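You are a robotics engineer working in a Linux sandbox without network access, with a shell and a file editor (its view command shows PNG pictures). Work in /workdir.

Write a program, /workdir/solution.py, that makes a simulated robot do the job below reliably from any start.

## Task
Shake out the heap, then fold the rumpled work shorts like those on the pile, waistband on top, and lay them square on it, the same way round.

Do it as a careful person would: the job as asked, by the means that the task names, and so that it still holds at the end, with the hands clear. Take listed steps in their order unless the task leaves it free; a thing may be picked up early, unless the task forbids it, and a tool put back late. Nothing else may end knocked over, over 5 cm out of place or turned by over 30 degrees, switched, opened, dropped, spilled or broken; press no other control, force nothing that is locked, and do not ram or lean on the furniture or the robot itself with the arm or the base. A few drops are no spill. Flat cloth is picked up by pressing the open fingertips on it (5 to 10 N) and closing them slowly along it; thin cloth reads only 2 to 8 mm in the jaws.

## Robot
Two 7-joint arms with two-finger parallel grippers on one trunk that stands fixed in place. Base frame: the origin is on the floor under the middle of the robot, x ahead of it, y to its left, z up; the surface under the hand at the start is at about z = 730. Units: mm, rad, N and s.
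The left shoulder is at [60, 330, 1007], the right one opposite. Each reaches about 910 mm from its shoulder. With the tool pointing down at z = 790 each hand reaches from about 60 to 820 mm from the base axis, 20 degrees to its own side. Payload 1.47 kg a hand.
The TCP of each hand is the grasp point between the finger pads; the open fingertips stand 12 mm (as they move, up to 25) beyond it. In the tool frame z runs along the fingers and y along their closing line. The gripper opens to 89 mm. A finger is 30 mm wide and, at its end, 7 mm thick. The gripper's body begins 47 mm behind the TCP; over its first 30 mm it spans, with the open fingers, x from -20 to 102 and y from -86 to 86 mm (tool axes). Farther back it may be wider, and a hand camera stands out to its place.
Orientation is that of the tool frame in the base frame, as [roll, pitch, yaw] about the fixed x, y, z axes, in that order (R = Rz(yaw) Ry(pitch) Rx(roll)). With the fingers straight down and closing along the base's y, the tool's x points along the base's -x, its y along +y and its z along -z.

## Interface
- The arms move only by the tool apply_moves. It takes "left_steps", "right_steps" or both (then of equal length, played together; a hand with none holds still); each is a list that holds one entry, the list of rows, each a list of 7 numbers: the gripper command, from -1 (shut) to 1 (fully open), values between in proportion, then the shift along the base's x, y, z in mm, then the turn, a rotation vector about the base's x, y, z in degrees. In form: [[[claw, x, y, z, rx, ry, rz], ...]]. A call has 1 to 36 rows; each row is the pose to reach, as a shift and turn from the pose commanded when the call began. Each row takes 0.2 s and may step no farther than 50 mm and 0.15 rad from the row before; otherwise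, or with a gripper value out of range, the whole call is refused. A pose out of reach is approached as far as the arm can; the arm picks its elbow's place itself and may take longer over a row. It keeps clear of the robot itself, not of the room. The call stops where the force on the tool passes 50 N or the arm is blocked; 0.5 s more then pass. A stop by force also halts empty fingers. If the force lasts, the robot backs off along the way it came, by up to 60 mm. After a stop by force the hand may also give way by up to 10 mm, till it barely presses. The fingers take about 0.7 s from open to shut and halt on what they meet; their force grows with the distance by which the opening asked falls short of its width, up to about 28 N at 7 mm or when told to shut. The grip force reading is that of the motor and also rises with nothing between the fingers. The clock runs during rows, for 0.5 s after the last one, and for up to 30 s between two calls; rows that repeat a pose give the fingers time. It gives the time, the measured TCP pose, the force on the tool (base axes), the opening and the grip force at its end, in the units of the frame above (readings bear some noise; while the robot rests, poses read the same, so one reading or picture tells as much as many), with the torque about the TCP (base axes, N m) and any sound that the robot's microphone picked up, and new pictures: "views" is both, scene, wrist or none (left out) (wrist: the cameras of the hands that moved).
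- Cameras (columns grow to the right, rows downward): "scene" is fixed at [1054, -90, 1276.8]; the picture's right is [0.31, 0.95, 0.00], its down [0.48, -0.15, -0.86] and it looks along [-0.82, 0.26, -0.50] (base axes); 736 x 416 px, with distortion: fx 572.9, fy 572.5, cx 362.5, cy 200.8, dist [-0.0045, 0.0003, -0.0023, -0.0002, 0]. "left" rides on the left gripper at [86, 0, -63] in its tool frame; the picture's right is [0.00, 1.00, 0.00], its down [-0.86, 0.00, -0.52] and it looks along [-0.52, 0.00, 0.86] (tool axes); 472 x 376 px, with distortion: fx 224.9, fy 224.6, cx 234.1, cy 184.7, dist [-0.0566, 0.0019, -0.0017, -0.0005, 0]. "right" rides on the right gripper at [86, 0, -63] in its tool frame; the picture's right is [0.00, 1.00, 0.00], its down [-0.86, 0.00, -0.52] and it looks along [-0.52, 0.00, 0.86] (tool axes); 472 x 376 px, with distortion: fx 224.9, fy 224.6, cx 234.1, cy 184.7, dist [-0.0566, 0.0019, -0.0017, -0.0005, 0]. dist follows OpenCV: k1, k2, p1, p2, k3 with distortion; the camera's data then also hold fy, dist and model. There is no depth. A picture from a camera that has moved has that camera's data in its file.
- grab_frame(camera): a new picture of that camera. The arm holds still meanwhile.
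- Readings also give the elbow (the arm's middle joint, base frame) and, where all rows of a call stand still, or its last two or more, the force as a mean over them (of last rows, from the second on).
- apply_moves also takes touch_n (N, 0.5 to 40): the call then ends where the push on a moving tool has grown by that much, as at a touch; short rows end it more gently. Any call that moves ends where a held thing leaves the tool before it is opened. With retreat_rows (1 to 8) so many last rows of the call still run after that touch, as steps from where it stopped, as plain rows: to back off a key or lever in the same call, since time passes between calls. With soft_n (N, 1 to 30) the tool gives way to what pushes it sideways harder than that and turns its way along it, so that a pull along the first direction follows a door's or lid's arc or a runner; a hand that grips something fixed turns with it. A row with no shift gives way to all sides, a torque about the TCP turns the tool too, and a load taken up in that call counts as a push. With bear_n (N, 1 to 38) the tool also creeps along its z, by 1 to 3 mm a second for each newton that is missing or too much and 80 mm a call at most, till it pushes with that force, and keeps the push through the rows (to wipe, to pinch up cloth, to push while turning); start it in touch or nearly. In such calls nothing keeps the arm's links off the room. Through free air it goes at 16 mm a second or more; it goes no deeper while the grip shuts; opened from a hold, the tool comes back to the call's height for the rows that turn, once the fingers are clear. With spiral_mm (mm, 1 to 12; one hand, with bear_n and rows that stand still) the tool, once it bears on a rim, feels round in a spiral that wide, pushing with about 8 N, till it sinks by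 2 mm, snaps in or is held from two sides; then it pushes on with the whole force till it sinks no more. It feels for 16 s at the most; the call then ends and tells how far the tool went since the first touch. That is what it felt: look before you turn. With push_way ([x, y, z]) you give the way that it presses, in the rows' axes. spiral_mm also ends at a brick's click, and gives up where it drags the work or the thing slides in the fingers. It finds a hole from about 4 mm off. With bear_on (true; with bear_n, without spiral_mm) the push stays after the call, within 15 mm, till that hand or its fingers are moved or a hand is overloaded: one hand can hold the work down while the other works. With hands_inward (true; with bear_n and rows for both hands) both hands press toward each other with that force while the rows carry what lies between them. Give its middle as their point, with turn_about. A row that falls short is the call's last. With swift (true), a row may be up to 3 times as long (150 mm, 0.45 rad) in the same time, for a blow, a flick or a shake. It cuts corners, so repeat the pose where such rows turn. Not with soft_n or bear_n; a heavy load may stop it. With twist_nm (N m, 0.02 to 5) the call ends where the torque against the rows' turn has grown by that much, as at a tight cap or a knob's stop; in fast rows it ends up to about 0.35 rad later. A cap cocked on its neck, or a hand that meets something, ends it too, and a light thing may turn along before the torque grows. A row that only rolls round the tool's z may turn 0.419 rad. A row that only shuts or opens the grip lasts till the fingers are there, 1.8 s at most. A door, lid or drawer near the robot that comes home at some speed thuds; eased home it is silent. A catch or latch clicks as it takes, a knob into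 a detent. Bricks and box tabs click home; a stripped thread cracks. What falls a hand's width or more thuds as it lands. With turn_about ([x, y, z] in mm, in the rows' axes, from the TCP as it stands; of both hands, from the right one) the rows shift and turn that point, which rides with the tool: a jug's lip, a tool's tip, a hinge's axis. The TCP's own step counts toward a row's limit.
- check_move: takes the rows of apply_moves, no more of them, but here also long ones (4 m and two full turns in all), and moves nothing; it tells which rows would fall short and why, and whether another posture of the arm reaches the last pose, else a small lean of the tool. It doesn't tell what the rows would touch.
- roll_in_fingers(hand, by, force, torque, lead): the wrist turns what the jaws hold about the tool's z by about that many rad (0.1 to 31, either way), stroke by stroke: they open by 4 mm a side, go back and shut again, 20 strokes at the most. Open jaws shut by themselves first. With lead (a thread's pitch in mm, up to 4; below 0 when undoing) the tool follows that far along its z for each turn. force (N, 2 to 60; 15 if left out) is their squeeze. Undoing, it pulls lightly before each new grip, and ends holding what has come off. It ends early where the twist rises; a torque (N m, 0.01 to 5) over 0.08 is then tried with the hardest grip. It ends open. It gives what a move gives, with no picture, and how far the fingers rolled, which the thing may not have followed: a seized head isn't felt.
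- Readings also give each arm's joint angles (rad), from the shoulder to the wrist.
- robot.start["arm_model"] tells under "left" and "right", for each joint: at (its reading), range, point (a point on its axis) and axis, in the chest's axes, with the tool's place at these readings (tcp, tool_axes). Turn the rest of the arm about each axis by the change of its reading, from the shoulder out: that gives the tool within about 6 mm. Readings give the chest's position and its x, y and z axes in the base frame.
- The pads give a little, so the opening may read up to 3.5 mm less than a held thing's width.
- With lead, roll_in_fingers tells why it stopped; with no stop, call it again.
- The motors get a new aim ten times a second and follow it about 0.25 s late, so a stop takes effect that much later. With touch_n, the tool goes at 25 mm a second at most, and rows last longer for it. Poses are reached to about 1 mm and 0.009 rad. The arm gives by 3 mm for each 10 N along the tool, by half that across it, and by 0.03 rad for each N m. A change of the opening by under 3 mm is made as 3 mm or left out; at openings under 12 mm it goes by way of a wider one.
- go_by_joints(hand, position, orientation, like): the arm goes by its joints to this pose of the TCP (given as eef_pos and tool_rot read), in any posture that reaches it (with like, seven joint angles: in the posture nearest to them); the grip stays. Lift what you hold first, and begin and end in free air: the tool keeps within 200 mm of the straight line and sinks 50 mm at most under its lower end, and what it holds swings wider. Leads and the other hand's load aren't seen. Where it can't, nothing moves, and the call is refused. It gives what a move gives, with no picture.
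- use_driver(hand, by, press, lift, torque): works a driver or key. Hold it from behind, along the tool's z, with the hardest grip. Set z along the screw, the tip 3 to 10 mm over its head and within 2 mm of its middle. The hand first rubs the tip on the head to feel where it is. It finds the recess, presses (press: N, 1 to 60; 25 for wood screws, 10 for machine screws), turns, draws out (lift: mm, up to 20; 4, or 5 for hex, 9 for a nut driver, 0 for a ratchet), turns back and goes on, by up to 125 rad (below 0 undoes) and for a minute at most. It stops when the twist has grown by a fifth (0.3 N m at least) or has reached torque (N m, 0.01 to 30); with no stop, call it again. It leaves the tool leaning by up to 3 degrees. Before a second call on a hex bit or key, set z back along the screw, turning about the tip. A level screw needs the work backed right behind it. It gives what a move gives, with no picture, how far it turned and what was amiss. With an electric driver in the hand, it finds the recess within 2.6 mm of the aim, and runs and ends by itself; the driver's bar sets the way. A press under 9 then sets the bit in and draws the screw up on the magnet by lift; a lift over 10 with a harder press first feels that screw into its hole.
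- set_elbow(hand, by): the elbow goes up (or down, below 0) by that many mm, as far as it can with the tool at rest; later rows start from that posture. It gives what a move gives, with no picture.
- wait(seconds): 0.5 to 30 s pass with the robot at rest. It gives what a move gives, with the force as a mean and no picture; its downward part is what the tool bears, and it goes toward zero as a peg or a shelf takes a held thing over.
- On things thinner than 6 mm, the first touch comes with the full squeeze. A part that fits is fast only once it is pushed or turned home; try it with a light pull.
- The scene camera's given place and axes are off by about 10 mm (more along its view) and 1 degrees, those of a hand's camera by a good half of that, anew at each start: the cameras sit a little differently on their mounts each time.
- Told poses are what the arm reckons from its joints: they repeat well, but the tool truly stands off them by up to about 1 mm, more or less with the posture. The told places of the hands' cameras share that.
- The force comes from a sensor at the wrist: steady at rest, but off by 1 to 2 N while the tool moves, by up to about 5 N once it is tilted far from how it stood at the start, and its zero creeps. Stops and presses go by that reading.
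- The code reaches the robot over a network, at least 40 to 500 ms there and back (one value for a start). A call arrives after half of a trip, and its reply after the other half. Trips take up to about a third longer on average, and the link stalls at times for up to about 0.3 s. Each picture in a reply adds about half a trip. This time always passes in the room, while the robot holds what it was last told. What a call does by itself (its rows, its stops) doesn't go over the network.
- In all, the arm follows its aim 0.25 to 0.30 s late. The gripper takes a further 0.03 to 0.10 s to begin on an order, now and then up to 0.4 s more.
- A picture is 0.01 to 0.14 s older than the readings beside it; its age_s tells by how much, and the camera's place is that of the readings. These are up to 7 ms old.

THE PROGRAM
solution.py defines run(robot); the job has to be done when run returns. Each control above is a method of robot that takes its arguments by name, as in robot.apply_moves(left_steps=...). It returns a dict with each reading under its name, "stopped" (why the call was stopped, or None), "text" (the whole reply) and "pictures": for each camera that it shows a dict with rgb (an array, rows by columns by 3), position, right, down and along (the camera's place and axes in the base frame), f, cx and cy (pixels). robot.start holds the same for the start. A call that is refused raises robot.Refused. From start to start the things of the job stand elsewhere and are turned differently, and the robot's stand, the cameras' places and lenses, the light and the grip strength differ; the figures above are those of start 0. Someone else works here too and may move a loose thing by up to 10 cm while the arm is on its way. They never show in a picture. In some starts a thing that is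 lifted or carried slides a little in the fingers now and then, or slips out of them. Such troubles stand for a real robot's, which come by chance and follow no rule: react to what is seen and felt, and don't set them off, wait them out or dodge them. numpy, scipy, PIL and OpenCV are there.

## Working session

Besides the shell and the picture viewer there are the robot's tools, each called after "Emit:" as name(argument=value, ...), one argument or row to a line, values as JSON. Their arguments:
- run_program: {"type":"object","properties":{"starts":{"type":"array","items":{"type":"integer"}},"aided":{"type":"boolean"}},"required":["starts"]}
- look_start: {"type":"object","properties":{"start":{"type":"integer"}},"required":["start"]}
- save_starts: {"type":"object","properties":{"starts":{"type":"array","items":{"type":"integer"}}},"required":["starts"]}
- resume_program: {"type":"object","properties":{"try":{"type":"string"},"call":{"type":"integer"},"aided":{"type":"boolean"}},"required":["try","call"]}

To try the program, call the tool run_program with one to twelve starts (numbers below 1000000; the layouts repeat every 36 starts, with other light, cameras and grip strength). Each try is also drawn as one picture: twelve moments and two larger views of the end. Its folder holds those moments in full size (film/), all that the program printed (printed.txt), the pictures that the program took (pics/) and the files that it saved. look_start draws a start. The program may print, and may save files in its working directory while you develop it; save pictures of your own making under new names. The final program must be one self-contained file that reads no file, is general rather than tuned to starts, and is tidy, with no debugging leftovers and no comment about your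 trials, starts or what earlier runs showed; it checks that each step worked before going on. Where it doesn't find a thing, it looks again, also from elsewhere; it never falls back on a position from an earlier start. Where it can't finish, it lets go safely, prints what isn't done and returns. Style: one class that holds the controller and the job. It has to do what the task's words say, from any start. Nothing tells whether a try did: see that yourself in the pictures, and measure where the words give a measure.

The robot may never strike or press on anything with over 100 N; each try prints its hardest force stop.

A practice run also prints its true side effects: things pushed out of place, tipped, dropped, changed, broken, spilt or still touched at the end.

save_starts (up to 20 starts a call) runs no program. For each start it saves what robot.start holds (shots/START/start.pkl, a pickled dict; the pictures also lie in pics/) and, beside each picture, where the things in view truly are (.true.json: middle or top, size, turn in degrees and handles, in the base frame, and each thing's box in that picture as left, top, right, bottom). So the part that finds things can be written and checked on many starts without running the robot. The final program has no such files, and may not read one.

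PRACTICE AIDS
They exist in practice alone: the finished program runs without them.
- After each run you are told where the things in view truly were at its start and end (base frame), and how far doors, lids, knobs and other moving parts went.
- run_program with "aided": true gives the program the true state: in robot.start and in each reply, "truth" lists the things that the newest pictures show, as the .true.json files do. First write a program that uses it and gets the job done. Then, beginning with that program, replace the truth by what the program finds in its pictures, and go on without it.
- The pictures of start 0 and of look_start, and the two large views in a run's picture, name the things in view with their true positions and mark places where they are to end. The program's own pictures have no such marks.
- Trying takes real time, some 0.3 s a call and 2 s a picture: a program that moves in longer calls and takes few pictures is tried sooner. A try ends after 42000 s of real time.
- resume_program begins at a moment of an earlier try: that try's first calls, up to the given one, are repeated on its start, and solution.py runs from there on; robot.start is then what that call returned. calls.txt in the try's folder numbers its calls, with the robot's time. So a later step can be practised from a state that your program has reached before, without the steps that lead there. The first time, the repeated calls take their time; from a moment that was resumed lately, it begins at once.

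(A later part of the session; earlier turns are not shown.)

Emit:
run_program(
  starts=[8,9,1,4,7],
  aided=true,
)

```text
start 8: the program ran to its end; ended at 108 s after 44 calls; force stops 0; side effects: none; picture: runs/015_start8/film.png
truly, at the start (base frame, mm): blue work shorts middle [545.0, 196.0, 763.0], its own corners (two of the hem, then the upper outer ends) [[596.0, 187.0, 731.0], [591.0, 305.0, 731.0], [482.0, 318.0, 733.0], [456.0, 169.0, 733.0]], the middle of its top edge [528.0, 274.0, 731.0], 18% lying open; folded blue work shorts middle [508.0, 689.0, 766.0], turned -97.0 degrees; clothes board middle [512.0, 694.0, 736.0], turned -98.0 degrees; folded blue work shorts middle [501.0, 697.0, 750.0], turned -99.0 degrees
truly, at the end (base frame, mm): blue work shorts middle [545.0, 196.0, 763.0], its own corners (two of the hem, then the upper outer ends) [[596.0, 187.0, 731.0], [591.0, 305.0, 731.0], [482.0, 318.0, 733.0], [456.0, 169.0, 733.0]], the middle of its top edge [528.0, 274.0, 731.0], 18% lying open; folded blue work shorts middle [508.0, 689.0, 766.0], turned -97.0 degrees; folded blue work shorts middle [501.0, 697.0, 750.0], turned -99.0 degrees; clothes board middle [512.0, 694.0, 736.0], turned -98.0 degrees
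probe 110 -100 35.1 [0. 0.] [-0.5, -0.2, 0.6]
probe 10 -110 66.9 [-0. -0.] [-0.5, -0.2, 0.7]
probe 0 50 66.9 [-0. -0.] [-0.5, -0.7, 0.9]
probe 162 -100 35.2 [0. 0.] [-0.4, -0.1, 0.2]
probe 250 0 27.4 [27. -4.] [-0.2, -0.3, 0.7]

start 9: the program ran to its end; ended at 66 s after 28 calls; force stops 0; side effects: none; picture: runs/015_start9/film.png
truly, at the start (base frame, mm): blue work shorts middle [534.0, 217.0, 763.0], its own corners (two of the hem, then the upper outer ends) [[511.0, 264.0, 731.0], [502.0, 151.0, 731.0], [501.0, 157.0, 761.0], [477.0, 222.0, 732.0]], the middle of its top edge [554.0, 129.0, 782.0], 20% lying open
truly, at the end (base frame, mm): blue work shorts middle [534.0, 217.0, 763.0], its own corners (two of the hem, then the upper outer ends) [[511.0, 264.0, 731.0], [502.0, 151.0, 731.0], [501.0, 157.0, 761.0], [477.0, 222.0, 732.0]], the middle of its top edge [554.0, 129.0, 782.0], 20% lying open; folded blue work shorts middle [569.0, 657.0, 766.0], turned -86.0 degrees; folded blue work shorts middle [562.0, 658.0, 750.0], turned -88.0 degrees; clothes board middle [572.0, 662.0, 736.0], turned -87.0 degrees
home [598.8 687.5   5.5] [('folded ', [597.0, 687.0, 766.0], -84.0), ('folded ', [591.0, 689.0, 750.0], -86.0), ('clothes', [601.0, 693.0, 736.0], -85.0)]
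goal [450. 570. -10.]
got [512.1 621.4 -11.6] [('folded ', [509.0, 618.0, 766.0], -100.0), ('folded ', [505.0, 628.0, 750.0], -103.0), ('clothes', [513.0, 622.0, 736.0], -102.0)]
goal [597.3 686.9   5.6]
got [569.3 657.5   3.7] [('folded ', [569.0, 657.0, 766.0], -86.0), ('folded ', [562.0, 658.0, 750.0], -88.0), ('clothes', [572.0, 662.0, 736.0], -87.0)]

start 1: the program ran to its end; ended at 72 s after 28 calls; force stops 0; side effects: none; picture: runs/015_start1/film.png
truly, at the start (base frame, mm): blue work shorts middle [544.0, 224.0, 763.0], its own corners (two of the hem, then the upper outer ends) [[494.0, 234.0, 731.0], [499.0, 115.0, 731.0], [607.0, 102.0, 733.0], [634.0, 252.0, 733.0]], the middle of its top edge [562.0, 147.0, 731.0], 18% lying open
truly, at the end (base frame, mm): blue work shorts middle [544.0, 224.0, 763.0], its own corners (two of the hem, then the upper outer ends) [[494.0, 234.0, 731.0], [499.0, 115.0, 731.0], [607.0, 102.0, 733.0], [634.0, 252.0, 733.0]], the middle of its top edge [562.0, 147.0, 731.0], 18% lying open; folded blue work shorts middle [493.0, 679.0, 766.0], turned -67.0 degrees; folded blue work shorts middle [478.0, 691.0, 750.0], turned -70.0 degrees; clothes board middle [495.0, 686.0, 736.0], turned -68.0 degrees
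home [493.6 678.2  22.1] [('folded ', [493.0, 679.0, 766.0], -67.0), ('folded ', [478.0, 691.0, 750.0], -70.0), ('clothes', [495.0, 686.0, 736.0], -68.0)]
goal [450. 570. -10.]
got [493.6 678.2  22.2] [('folded ', [493.0, 679.0, 766.0], -67.0), ('folded ', [478.0, 691.0, 750.0], -70.0), ('clothes', [495.0, 686.0, 736.0], -68.0)]
goal [494.  677.6  22.4]
got [493.5 678.4  22.2] [('folded ', [493.0, 679.0, 766.0], -67.0), ('folded ', [478.0, 691.0, 750.0], -70.0), ('clothes', [495.0, 686.0, 736.0], -68.0)]

start 4: the program ran to its end; ended at 108 s after 39 calls; force stops 1, the hardest at 50 N; side effects: none; picture: runs/015_start4/film.png
truly, at the start (base frame, mm): blue work shorts middle [544.0, 224.0, 763.0], its own corners (two of the hem, then the upper outer ends) [[494.0, 234.0, 731.0], [499.0, 115.0, 731.0], [607.0, 102.0, 733.0], [634.0, 252.0, 733.0]], the middle of its top edge [562.0, 147.0, 731.0], 18% lying open
truly, at the end (base frame, mm): blue work shorts middle [544.0, 224.0, 763.0], its own corners (two of the hem, then the upper outer ends) [[494.0, 234.0, 731.0], [499.0, 115.0, 731.0], [607.0, 102.0, 733.0], [634.0, 252.0, 733.0]], the middle of its top edge [562.0, 147.0, 731.0], 18% lying open; folded blue work shorts middle [596.0, 675.0, 766.0], turned -78.0 degrees; folded blue work shorts middle [591.0, 681.0, 750.0], turned -81.0 degrees; clothes board middle [599.0, 681.0, 736.0], turned -79.0 degrees
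home [595.7 674.5  10.3] [('folded ', [595.0, 674.0, 766.0], -79.0), ('folded ', [590.0, 678.0, 750.0], -82.0), ('clothes', [598.0, 680.0, 736.0], -80.0)]
goal [615.3 566.3]
got [615.3 568.9  10.2] [('folded ', [615.0, 567.0, 766.0], -79.0), ('folded ', [609.0, 571.0, 750.0], -81.0), ('clothes', [618.0, 572.0, 736.0], -80.0)]
goal [536.6 554.7]
got [539.  554.7  10.5] [('folded ', [538.0, 553.0, 766.0], -78.0), ('folded ', [533.0, 558.0, 750.0], -81.0), ('clothes', [541.0, 559.0, 736.0], -80.0)]
goal [617.6 569.4]
got [616.2 569.6  11.2] [('folded ', [617.0, 569.0, 766.0], -78.0), ('folded ', [612.0, 574.0, 750.0], -81.0), ('clothes', [620.0, 575.0, 736.0], -79.0)]
goal [594.8 677.6]
got [596.9 674.8  11. ] [('folded ', [596.0, 675.0, 766.0], -78.0), ('folded ', [591.0, 681.0, 750.0], -81.0), ('clothes', [599.0, 681.0, 736.0], -79.0)]

start 7: the program ran to its end; ended at 89 s after 38 calls; force stops 2, the hardest at 50 N; side effects: none; picture: runs/015_start7/film.png
truly, at the start (base frame, mm): blue work shorts middle [545.0, 196.0, 763.0], its own corners (two of the hem, then the upper outer ends) [[596.0, 187.0, 731.0], [591.0, 305.0, 731.0], [482.0, 318.0, 733.0], [456.0, 169.0, 733.0]], the middle of its top edge [528.0, 273.0, 731.0], 18% lying open; folded blue work shorts middle [522.0, 681.0, 766.0], turned -109.0 degrees; folded blue work shorts middle [525.0, 694.0, 750.0], turned -112.0 degrees; clothes board middle [527.0, 684.0, 736.0], turned -110.0 degrees
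truly, at the end (base frame, mm): blue work shorts middle [545.0, 196.0, 763.0], its own corners (two of the hem, then the upper outer ends) [[596.0, 187.0, 731.0], [591.0, 305.0, 731.0], [482.0, 318.0, 733.0], [456.0, 169.0, 733.0]], the middle of its top edge [528.0, 273.0, 731.0], 18% lying open; folded blue work shorts middle [524.0, 682.0, 766.0], turned -108.0 degrees; folded blue work shorts middle [527.0, 695.0, 750.0], turned -111.0 degrees; clothes board middle [529.0, 686.0, 736.0], turned -110.0 degrees
home [522.6 681.6 -20. ] [('folded ', [522.0, 681.0, 766.0], -109.0), ('folded ', [525.0, 694.0, 750.0], -112.0), ('clothes', [527.0, 684.0, 736.0], -110.0)]
goal [484.9 578.2]
got [486.6 582.4 -20.3] [('folded ', [484.0, 579.0, 766.0], -109.0), ('folded ', [488.0, 592.0, 750.0], -112.0), ('clothes', [490.0, 582.0, 736.0], -110.0)]
goal [411.5 610.2]
got [415.1 605.3 -20.6] [('folded ', [413.0, 605.0, 766.0], -109.0), ('folded ', [416.0, 618.0, 750.0], -112.0), ('clothes', [418.0, 608.0, 736.0], -110.0)]
goal [490.1 577.2]
got [486.8 578.9 -19.6] [('folded ', [487.0, 578.0, 766.0], -109.0), ('folded ', [490.0, 591.0, 750.0], -112.0), ('clothes', [492.0, 582.0, 736.0], -110.0)]
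goal [523.7 682.6]
got [524.  681.5 -19.2] [('folded ', [524.0, 682.0, 766.0], -108.0), ('folded ', [527.0, 695.0, 750.0], -111.0), ('clothes', [529.0, 686.0, 736.0], -110.0)]
```

```bash
cd /workdir && wc -l core.py dev.py exp.py && cat core.py
```

```text
  663 core.py
   60 dev.py
   48 exp.py
  771 total
"""Shakes out a heap of shorts, folds them like those on the pile and lays them on it."""
import cv2
import numpy as np
from scipy import ndimage
from scipy.optimize import least_squares
from scipy.spatial.transform import Rotation

HANDS = ("left", "right")
DOWN = np.diag([1.0, -1.0, -1.0])
CELL = 2.0                                    # mm per cell of the map of the table
MAP_X, MAP_Y = np.arange(140, 1020, CELL), np.arange(-260, 1000, CELL)
GRID = np.stack(np.meshgrid(MAP_X, MAP_Y, indexing="ij"), -1)
OPEN, SHUT = 1.0, -1.0
TABLE_NEAR, TABLE_RIGHT = 225.0, -75.0
# Outlines in mm. HALF and FLAT: x from the waist's edge (0) to the hems, y from the centre line.
HALF = np.array([(0, 0), (0, 190), (-40, 191), (-70, 205), (-150, 240), (-270, 278), (-370, 293), (-470, 297),
                 (-470, 75), (-268, 0)], float) * [1, -1]
FLAT = np.vstack([HALF[1:], HALF[-2:0:-1] * [1, -1]])
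# PACKET: from the middle of folded shorts, x toward the waistband and y toward the centre fold.
PACKET = np.array([(135, 153), (133, -35), (93, -37), (64, -53), (64, -129), (52, -131), (52, -146), (-25, -142),
                   (-105, -129), (-133, -116), (-133, 153)], float)


class Unfinished(Exception):
    pass


def unit(v):
    v = np.asarray(v, float)
    return v / max(np.linalg.norm(v), 1e-9)


def heading(v):
    return float(np.degrees(np.arctan2(v[1], v[0])))


def toward(angle):
    return np.array([np.cos(np.radians(angle)), np.sin(np.radians(angle))])


def wrap(angle, period=360.0):
    return (angle + period / 2) % period - period / 2


def cells(points):
    """Row and column in the map of points on the table."""
    return (np.asarray(points, float)[..., :2] - GRID[0, 0]) / CELL


def fill(polygon):
    mask = np.zeros(GRID.shape[:2], np.uint8)
    cv2.fillPoly(mask, [np.round(cells(polygon)[:, ::-1] * 16).astype(np.int32)], 1, shift=4)
    return mask > 0


def outline(mask):
    rims = cv2.findContours(mask.astype(np.uint8), cv2.RETR_EXTERNAL, cv2.CHAIN_APPROX_NONE)[0]
    return max(rims, key=len)[:, 0, ::-1] * CELL + GRID[0, 0]


def placed(points, place):
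    """Points of an outline on the table; place is [x, y, turn in degrees]."""
    c, s = toward(place[2])
    return np.asarray(points, float) @ [[c, s], [-s, c]] + place[:2]


def spaced(polygon, step):
    polygon = np.vstack([polygon, polygon[:1]])
    way = np.r_[0, np.cumsum(np.linalg.norm(np.diff(polygon, axis=0), axis=1))]
    return np.column_stack([np.interp(np.arange(0, way[-1], step), way, c) for c in polygon.T])


def distance_to(mask):
    """A function that gives how far points lie outside a silhouette (below 0 inside)."""
    field = (ndimage.distance_transform_edt(~mask) - ndimage.distance_transform_edt(mask)) * CELL
    field -= np.sign(field) * CELL / 2
    return lambda points: ndimage.map_coordinates(field, cells(np.atleast_2d(points)).T, order=1, mode="nearest")


def fit(shape, mask, turns):
    """Lays an outline on a silhouette; returns its place and how far its points lie outside."""
    points, distance, middle = spaced(shape, 10), distance_to(mask), GRID[mask].mean(0)
    tries = [least_squares(lambda place: distance(placed(points, place)),
                           np.r_[middle - placed(points.mean(0), [0, 0, turn]), turn],
                           loss="cauchy", f_scale=5, x_scale=[1, 1, 0.25], diff_step=None) for turn in turns]
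    best = min(tries, key=lambda result: result.cost)
    return best.x, best.fun


def smooth_rim(mask, step=4.0):
    """Evenly spaced points counter-clockwise round a silhouette."""
    rim = ndimage.gaussian_filter1d(outline(mask), 1.5, axis=0, mode="wrap")
    if cv2.contourArea(rim.astype(np.float32), True) < 0:
        rim = rim[::-1]
    return spaced(rim, step)


def bends(rim, reach=7):
    """How sharply a rim turns at each point (degrees, convex above 0), and the way out there."""
    before, after = rim - np.roll(rim, reach, 0), np.roll(rim, -reach, 0) - rim
    first = np.degrees(np.arctan2(before[:, 1], before[:, 0]))
    turn = wrap(np.degrees(np.arctan2(after[:, 1], after[:, 0])) - first)
    return turn, toward(first + turn / 2 - 90).T


class ShortsFolder:
    def __init__(self, robot):
        self.robot = robot
        self.reading = robot.start
        self.model = robot.start["arm_model"]
        self.shoulder = {h: np.add(self.model[h]["point"][0], robot.start["chest position"]) for h in HANDS}
        self.table = 730.0
        self.mount = {h: np.zeros(6) for h in HANDS}
        self.pose = {h: np.r_[self.measured(h), OPEN] for h in HANDS}
        self.pile = None
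        self.pile_rim = None
        self.held = []

    # ---- Motion. A pose is [x, y, z, yaw, lean x, lean y, grip], its angles in degrees. ----

    @staticmethod
    def rotation(pose):
        lean = Rotation.from_rotvec([-pose[5], pose[4], 0], degrees=True).inv()
        return (lean * Rotation.from_euler("z", pose[3], degrees=True)).as_matrix() @ DOWN

    def measured(self, hand):
        place = np.array(self.reading[hand + "_eef_pos"], float)
        axes = Rotation.from_euler("xyz", self.reading[hand + "_tool_rot"]).as_matrix()
        lean = unit(axes[:2, 2]) * np.degrees(np.arccos(np.clip(-axes[2, 2], -1, 1)))
        upright = self.rotation(np.r_[place, 0, lean]).T @ axes
        roll = np.degrees(self.reading[hand + "_joint angles"][6]) * (1 if hand == "left" else -1)
        guess = heading(place - self.shoulder[hand]) + roll
        return np.r_[place, guess + wrap(-heading(upright[:, 0]) - guess), lean]

    def wrist_of(self, hand, pose):
        along = self.rotation(pose)[:, 2]
        out = unit(np.r_[(pose[:3] - self.shoulder[hand])[:2], 0])
        return pose[:3] - 247 * along - 76 * unit(np.cross(np.cross(out, [0, 0, 1]), along))

    def stretch_of(self, hand, pose):
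        return np.linalg.norm(self.wrist_of(hand, pose) - self.shoulder[hand])

    def clearance(self, poses):
        """The least gap between the two arms, each taken as a chain of balls."""
        balls = []
        for hand, pose in poses.items():
            shoulder, wrist, axes = self.shoulder[hand], self.wrist_of(hand, pose), self.rotation(pose)
            span, way = min(np.linalg.norm(wrist - shoulder), 648), unit(wrist - shoulder)
            ahead = (298 ** 2 - 351 ** 2 + span ** 2) / (2 * span)
            elbow = shoulder + ahead * way + np.sqrt(298 ** 2 - ahead ** 2) * unit([0, 0, 1] - way[2] * way)
            chain = np.vstack([np.linspace(a, b, 6) for a, b in (
                (shoulder, elbow), (elbow, wrist), (pose[:3] - 247 * axes[:, 2], pose[:3] - 120 * axes[:, 2]))])
            hand_balls = pose[:3] + np.array([(0, 45, -65), (0, -45, -65), (100, 0, -75)]) @ axes.T
            balls.append((np.vstack([chain, hand_balls]), np.r_[np.full(len(chain), 62), 45, 45, 45]))
        (a, size_a), (b, size_b) = balls
        return (np.linalg.norm(a[:, None] - b, axis=2) - size_a[:, None] - size_b).min()

    def at(self, hand, place, yaw=None, grip=None, way=None):
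        """A pose that leans (along way, else along the arm) no more than the arm needs to reach it with ease."""
        now = self.pose[hand]
        pose = np.r_[place, now[3] if yaw is None else yaw, 0, 0, now[6] if grip is None else grip]
        out = unit((pose[:3] - self.shoulder[hand])[:2]) if way is None else way
        options = []
        for lean in np.arange(-30, 1, 2.0) if self.stretch_of(hand, pose) < 340 else np.arange(0, 92, 2.0):
            pose[4:6] = lean * out
            span = self.stretch_of(hand, pose)
            options.append((max(span - 615, 0) + max(340 - span, 0) + 0.3 * abs(lean), lean))
        pose[4:6] = min(options)[1] * out
        return pose

    def play(self, rows, **options):
        """Plays equally long lists of poses, one for each hand that moves."""
        views = options.pop("views", "none")
        count = len(next(iter(rows.values())))
        for first in range(0, count, 36):
            steps = {}
            for hand, poses in rows.items():
                start, back = self.pose[hand], self.rotation(self.pose[hand]).T
                steps[hand + "_steps"] = [[
                    [float(np.clip(p[6], -1, 1)), *(p[:3] - start[:3]).tolist(),
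                     *Rotation.from_matrix(self.rotation(p) @ back).as_rotvec(degrees=True).tolist()]
                    for p in poses[first:first + 36]]]
            self.reading = self.robot.apply_moves(**steps, **options,
                                                  views=views if first + 36 >= count else "none")
            cut = bool(self.reading["stopped"]) or "out of reach" in self.reading["text"]
            for hand, poses in rows.items():
                self.pose[hand] = poses[first:first + 36][-1].copy()
                real = self.measured(hand)
                if cut or "bear_n" in options or np.linalg.norm(real[:3] - self.pose[hand][:3]) > 8:
                    self.pose[hand][:6] = real
            if cut:
                return False
        return True

    def move(self, *legs, step=48.0, **options):
        """Goes through legs {hand: pose, "rows": least number of rows} on straight lines."""
        turn = 25.0 if options.get("swift") else 8.0
        now = {h: self.pose[h] for h in HANDS if any(h in leg for leg in legs)}
        rows = {h: [] for h in now}
        for leg in legs:
            change = {h: leg.get(h, now[h]) - now[h] for h in now}
            count = max(max(np.linalg.norm(d[:3]) / leg.get("step", step),
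                            (abs(d[3]) + np.linalg.norm(d[4:6])) / turn) for d in change.values())
            count = max(int(np.ceil(count)), leg.get("rows", 1))
            for h in now:
                rows[h] += [now[h] + change[h] * (i + 1) / count for i in range(count)]
                now[h] = now[h] + change[h]
        return self.play(rows, **options)

    def shifted(self, hand, by=(0, 0, 0), grip=None):
        pose = self.pose[hand].copy()
        pose[:3] += by
        if grip is not None:
            pose[6] = grip
        return pose

    def rest_pose(self, hand):
        return self.at(hand, [480, 480, 1100] if hand == "left" else [480, -260, 1050], 0, OPEN)

    def straighten(self, hand):
        """Brings the elbow into the upright plane of the arm."""
        pose = self.pose[hand]
        side = 1 if hand == "left" else -1
        bearing = heading(pose[:3] - self.shoulder[hand])
        like = list(self.reading[hand + "_joint angles"])
        if abs(like[2]) < 0.35:
            return
        like[0], like[2], like[4] = -side * np.radians(bearing), 0.0, 0.0
        like[6] = side * np.radians(pose[3] - bearing)
        try:
            self.reading = self.robot.go_by_joints(
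                hand=hand, position=pose[:3].tolist(), like=[float(q) for q in like],
                orientation=Rotation.from_matrix(self.rotation(pose)).as_euler("xyz").tolist())
        except self.robot.Refused:
            return
        self.pose[hand][:6] = self.measured(hand)

    def rest(self):
        self.move({h: self.rest_pose(h) for h in HANDS})
        for hand in HANDS:
            self.straighten(hand)

    # ---- Cameras ----

    def eye(self, place, yaw=0.0, lean=(25, 0)):
        """The pose that puts the hand's camera at this place."""
        pose = np.r_[place, yaw, lean, OPEN]
        pose[:3] -= self.rotation(pose) @ [86, 0, -63]
        return pose

    def look(self, **poses):
        self.move(poses, {"rows": 2}, views="wrist")
        pictures = self.reading["pictures"]
        return {h: dict(pictures[h] if h in pictures else self.robot.grab_frame(camera=h)["pictures"][h], hand=h)
                for h in poses}

    def frame(self, picture, mount=None):
        """The camera's true place and axes."""
        mount = self.mount[picture["hand"]] if mount is None else mount
        axes = np.column_stack([picture["right"], picture["down"], picture["along"]])
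        return picture["position"] + axes @ mount[:3], axes @ Rotation.from_rotvec(mount[3:] / 1000).as_matrix()
< truncated lines 287-410 >
... Unfinished("the pile is not to be seen")
        mask = max(parts, key=lambda part: GRID[part][:, 1].mean())
        self.pile, misfit = fit(PACKET, mask, range(-45, 46, 15))
        self.pile_rim = placed(PACKET, self.pile)
        return mask, misfit

    def floor(self, point):
        """The height of what lies under the cloth at this point: table, board or pile."""
        u, v = placed(point - self.pile[:2], [0, 0, -self.pile[2]])
        if abs(u) < 160 and abs(v) < 180:
            return self.table + 44
        return self.table + (12 if max(abs(u - 4), abs(v - 5)) < 215 else 0)

    def survey(self):
        """Looks at the free part of the table from above and returns the shorts' silhouette."""
        self.move({h: self.at(h, np.r_[self.pose[h][:2], max(self.pose[h][2], self.table + 150)]) for h in HANDS})
        self.move({"right": self.rest_pose("right")})
        self.straighten("right")
        self.pictures = [self.look(left=self.eye(place, 0, lean))["left"] for place, lean in (
            ([620, 160, 1230], (22, -5)), ([420, 160, 1230], (10, -5)))]
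        self.straighten("left")
        mask, self.seen = self.cloth_map(self.pictures, self.table + 6)
        parts = self.blobs(mask, 12000)
        if not parts:
            raise Unfinished("the shorts are not to be seen on the table")
        return parts[0]

    def band_marks(self, rim, pictures, height):
        """For each point of a rim, how clearly the waistband's seam runs along inside it."""
        depths = np.arange(22, 62, 2.0)
        points = rim[:, None] - bends(rim, 4)[1][:, None] * depths[:, None]
        best = np.zeros(len(rim))
        for pic in pictures:
            u, v = self.project(pic, np.dstack([points, np.full(points.shape[:2], height)]))
            shade = cv2.remap(np.log(pic["rgb"].mean(2) + 5).astype(np.float32), u, v, cv2.INTER_CUBIC)
            shown = cv2.remap(self.clear_of_fingers(pic), u, v, cv2.INTER_NEAREST).all(1)
            line = np.minimum(shade[:, :-6], shade[:, 6:]) - shade[:, 3:-3] - 0.5 * abs(shade[:, :-6] - shade[:, 6:])
            line = ndimage.maximum_filter1d(line, 2, axis=1) * shown[:, None]
            best = np.maximum(best, ndimage.median_filter(line, (9, 1), mode="wrap").max(1))
        return best

    @staticmethod
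    def tips(rim):
        """Indices of a rim's convex corners."""
        turn = bends(rim)[0]
        return np.flatnonzero((turn > 30) & (turn == ndimage.maximum_filter1d(turn, 13, mode="wrap")))

    def waistband(self, mask):
        """The longest stretch of the rim that is waistband, and whether it is all of it."""
        rim = smooth_rim(mask)
        marked = self.band_marks(rim, self.pictures, self.table + 8) > 0.035
        tips, turn, options = self.tips(rim), bends(rim)[0], []
        for first in tips:
            for last in tips:
                run = np.arange(first, first + (last - first) % len(rim) + 1) % len(rim)
                if 45 < len(run) < 108 and marked[run].mean() > 0.5:
                    whole = 345 < np.linalg.norm(rim[first] - rim[last]) < 410 and min(turn[first], turn[last]) > 45
                    options.append((whole, marked[run].sum() - 0.6 * (~marked[run]).sum(), rim[run]))
        if not options:
            return None, False
        whole, _, band = max(options, key=lambda option: option[:2])
        return band, whole

    @staticmethod
    def corner(mask, near, radius=45.0):
        """The silhouette's sharpest corner close to a point, as the crossing of its two edges."""
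        rim = smooth_rim(mask)
        gap, turn = np.linalg.norm(rim - near, axis=1), bends(rim)[0]
        index = np.argmax(np.where(gap < gap.min() + radius, turn - 0.5 * gap, -np.inf))
        edges = [rim[(index + side * np.arange(3, 10)) % len(rim)] for side in (-1, 1)]
        ways = np.column_stack([unit(edge[0] - edge[-1]) for edge in edges])
        if abs(np.linalg.det(ways)) < 0.6:
            return rim[index]
        reach = np.linalg.solve(ways * [1, -1], edges[1].mean(0) - edges[0].mean(0))[0]
        return edges[0].mean(0) + reach * ways[:, 0]

    # ---- Handling cloth ----

    def on_table(self, point):
        return point[0] > TABLE_NEAR + 20 and point[1] > TABLE_RIGHT + 20 and self.floor(point) < self.table + 20

    def pinch_pose(self, hand, point, yaws, slack=60):
        """A pose over a point with both fingertips level, as near one of the yaws as the arm can; and its cost."""
        bearing = heading(point - self.shoulder[hand][:2])
        options = [(1e4, None)]
        for off in np.arange(-slack, slack + 1, 7.5):
            for yaw in np.add(yaws, off):
                for lean in np.arange(-35, 36, 5.0) if abs(yaw - bearing) < 150 else ():
                    pose = self.tip_at(np.r_[point, 0, yaw, lean * toward(yaw), OPEN], point, self.floor(point))
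                    span = self.stretch_of(hand, pose)
                    if span < 640:
                        options.append((0.5 * abs(off) + 0.6 * abs(lean) + 0.05 * abs(yaw - bearing)
                                        + max(span - 625, 0) + 0.5 * max(320 - span, 0), pose))
        return min(options, key=lambda option: option[0])[::-1]

    def tip_at(self, pose, point, height):
        """The pose, moved so that the shut fingertips' lower edge is at this point and height."""
        pose = pose.copy()
        axes = self.rotation(pose)
        pose[:3] = np.r_[point, height + 10 * abs(axes[2, 0])] - 22 * axes[:, 2]
        return pose

    def pinch(self, poses, opening=60.0, clear=100.0, press=7.0):
        """Presses the open fingers on the cloth at these poses, shuts them and lifts a little."""
        def over(height):
            return {h: np.r_[p[:2], p[2] + height, p[3:6], opening / 44.5 - 1] for h, p in poses.items()}
        high = {h: self.at(h, p[:3] + [0, 0, 60], p[3], p[6]) for h, p in over(clear).items()}
        self.move(high, over(clear))
        if self.move(over(14)):
            self.move({h: self.shifted(h) for h in poses}, {"rows": 2}, bear_n=press)
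            self.move(dict({h: self.shifted(h, grip=SHUT) for h in poses}, rows=5), bear_n=press)
            self.move({h: self.shifted(h, (0, 0, 25)) for h in poses}, views="wrist")
            if self.holds(*poses):
                return True
        self.let_go(poses)
        return False

    def holds(self, *hands):
        return all(self.pose[h][6] == SHUT and self.reading[h + "_width"] > 0.8 for h in hands)

    def let_go(self, hands, away=(0, 0, 0)):
        self.move(dict({h: self.shifted(h, grip=0.0) for h in hands}, rows=2), {"rows": 1},
                  {h: self.shifted(h, np.add(away, (0, 0, 30)), 0.0) for h in hands},
                  {h: self.at(h, self.pose[h][:3] + away + (0, 0, 120), grip=0.0) for h in hands})

    def shake(self, hands):
        """Shakes what the hands hold up and down and to and fro."""
        legs = [{h: self.shifted(h, by) for h in hands}
                for by in ((0, 0, -110), (0, 0, 0), (0, 0, -110), (0, 0, 0), (60, 0, -20), (-30, 0, 0), (0, 0, 0))]
        self.move(*legs, {"rows": 2}, step=140, swift=True)

    def carry(self, *stations, step=48.0, way=None, **options):
        """Moves through stations {hand: (place, yaw)}, leaning the hands on the way as their reach asks."""
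        now = {h: self.pose[h][:4] for h in stations[0]}
        legs = []
        for station in stations:
            goal = {h: np.r_[place, now[h][3] if yaw is None else yaw] for h, (place, yaw) in station.items()}
            count = int(np.ceil(max(np.linalg.norm((goal[h] - now[h])[:3]) for h in now) / (2.9 * step) + 1e-6))
            for i in range(count):
                between = {h: now[h] + (goal[h] - now[h]) * (i + 1) / count for h in now}
                legs.append({h: self.at(h, p[:3], p[3], way=way) for h, p in between.items()})
            now = goal
        return self.move(*legs, step=step, **options)

    # ---- Shaking out ----

    def tip_grips(self, mask):
        """Places to pinch at the silhouette's corners: (point, direction out of the cloth, sharpness)."""
        rim = smooth_rim(mask)
        turn, out = bends(rim)
        grips = []
        for index in self.tips(rim):
            for inset in (22, 35, 50, 70):
                point = rim[index] - inset * out[index]
                if self.on_table(point):
                    grips.append((point, heading(out[index]), turn[index] - 1.5 * (inset - 22)))
                    break
        return grips

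    def hang_by_one(self, mask):
        """Lifts the shorts by one corner, shakes them and lays them out at length."""
        middle, options = GRID[mask].mean(0), []
        for point, out, sharpness in self.tip_grips(mask):
            pose, cost = self.pinch_pose("left", point, out + 180 * np.arange(-2, 3))
            options.append((cost - np.linalg.norm(point - middle) - 0.2 * sharpness, pose))
        if not options or min(cost for cost, _ in options) > 1e3:
            raise Unfinished("the shorts lie out of reach")
        pose = min(options, key=lambda option: option[0])[1]
        self.mark("one", mask, [pose])
        if not self.pinch({"left": pose}, 70, 140):
            return False
        self.carry({"left": ([*pose[:2], self.table + 220], None)}, {"left": ([600, 150, self.table + 670], 0)})
        self.shake(["left"])
        self.carry({"left": ([780, 130, self.table + 630], None)}, {"left": ([300, 130, self.table + 50], None)})
        self.held = []
        self.let_go(["left"])
        return True

    def plan_pair(self, points, outs=None):
        """Gives each hand one of two points. With no ways out, the jaws close across the line between them."""
        options = [(1e3, None, None)]
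        for order in ((0, 1), (1, 0)):
            swing = wrap(90 - heading(points[order[0]] - points[order[1]]))
            poses, cost = {}, 0.5 * abs(swing)
            for hand, i in zip(HANDS, order):
                yaws = [90 - swing] if outs is None else outs[i] + 180 * np.arange(-2, 3)
                poses[hand], price = self.pinch_pose(hand, points[i], yaws)
                cost += price
            if cost < 1e3 and abs(swing) < 125 and self.clearance(poses) > 25:
                options.append((cost, poses, swing))
        return min(options, key=lambda option: option[0])

    def lift_pair(self, poses, swing, gap, taut):
        """Takes the shorts up with both hands, side by side, and shakes them. Returns the hands' gap."""
        if not self.pinch(poses):
            return None
        yaws = {h: np.clip(poses[h][3] + swing, -110, 135) for h in HANDS}
        first = np.linalg.norm((poses["left"] - poses["right"])[:2])
        middle = (poses["left"] + poses["right"])[:2] / 2
        stations = []
        for part in (0.0, 0.33, 0.67, 1.0):
            half = toward(90 - swing * (1 - part)) * (first + (min(gap, first) - first) * part) / 2
            centre = middle + (np.array([560, 160]) - middle) * part
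            stations.append({h: ([*(centre + side * half), self.table + 170 + 430 * part],
                                 poses[h][3] + (yaws[h] - poses[h][3]) * part) for h, side in zip(HANDS, (1, -1))})
        self.carry(*stations)
        gap = min(gap, first)
        if taut:
            self.move({h: self.shifted(h, [0, side * (taut - gap) / 2, 0]) for h, side in zip(HANDS, (1, -1))},
                      touch_n=2.5)
            gap = self.pose["left"][1] - self.pose["right"][1] - 6
            self.move({h: self.shifted(h, [0, -3 * side, 0]) for h, side in zip(HANDS, (1, -1))})
        self.shake(HANDS)
        return gap

    def lay_toward_robot(self, gap):
        middle = np.clip((TABLE_RIGHT + self.pile_rim[:, 1].min()) / 2, 150, 200)
        self.carry(*({h: ([x, middle + side * gap / 2, self.table + z], None) for h, side in zip(HANDS, (1, -1))}
                     for x, z in ((790, 570), (300, 45))))
        self.held = [self.pose[h][:2] for h in HANDS]
        self.let_go(HANDS)

    def lay_sideways(self, gap):
        """Lays shorts that hang by the waist's corners across the table, the waist to the left."""
        board = placed([(184, -175), (-176, -175)], self.pile)
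        edge = np.linspace(*board)
        end = np.clip(edge[(edge[:, 0] > 300) & (edge[:, 0] < 750), 1].min() - 40, 345, 400)
        yaws = {h: self.pose[h][3] for h in HANDS}

        def station(y, z, swing=90):
            return {h: ([*(np.array([525, y]) + side * gap / 2 * toward(90 - swing)), self.table + z],
                        yaws[h] - swing) for h, side in zip(HANDS, (1, -1))}
        self.carry(station(80, 570, 30), station(-20, 550, 60), station(-110, 530), views="scene")
        self.carry(station(-70, 450), station(end - 60, 70), station(end, 35), views="both")
        self.held = []
        self.let_go(HANDS, (0, 15, 0))

    def spread(self, mask):
        """One round of shaking out. Returns True if it ended with the shorts laid by the waist's corners."""
        band, whole = self.waistband(mask)
        if band is not None:
            along = np.gradient(ndimage.gaussian_filter1d(band, 5, axis=0, mode="nearest"), axis=0)
            inside = band + 20 * np.array([unit([-a[1], a[0]]) for a in along])
            usable = [i for i in range(5, len(band) - 5) if self.on_table(inside[i])]
            if len(usable) > 45:
                whole &= usable[0] < 11 and usable[-1] > len(band) - 12
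                points = inside[[usable[0], usable[-1]]]
                _, poses, swing = self.plan_pair(points)
                if poses:
                    self.mark("waist %s" % whole, mask, poses.values(), [band])
                    gap = self.lift_pair(poses, swing, 380, 380 if whole else 0)
                    if gap is None:
                        return False
                    if whole and self.holds(*HANDS):
                        self.lay_sideways(gap)
                        return True
                    self.lay_toward_robot(gap)
                    return False
        grips = self.tip_grips(mask)
        pairs = []
        for i, a in enumerate(grips):
            for b in grips[:i]:
                again = bool(self.held) and all(min(np.linalg.norm(g[0] - h) for h in self.held) < 70 for g in (a, b))
                length = np.linalg.norm(a[0] - b[0])
                if length > 330:
                    pairs.append((length + min(a[2], 100) + min(b[2], 100) - 250 * again, a, b))
        for _, a, b in sorted(pairs, key=lambda pair: -pair[0])[:4]:
            _, poses, swing = self.plan_pair([a[0], b[0]], [a[1], b[1]])
            if poses:
                self.mark("pair", mask, poses.values())
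                gap = self.lift_pair(poses, swing, 430, 0)
                if gap is not None:
                    self.lay_toward_robot(gap)
                return False
        self.hang_by_one(mask)
        return False

    def mark(self, *args):
        pass
```

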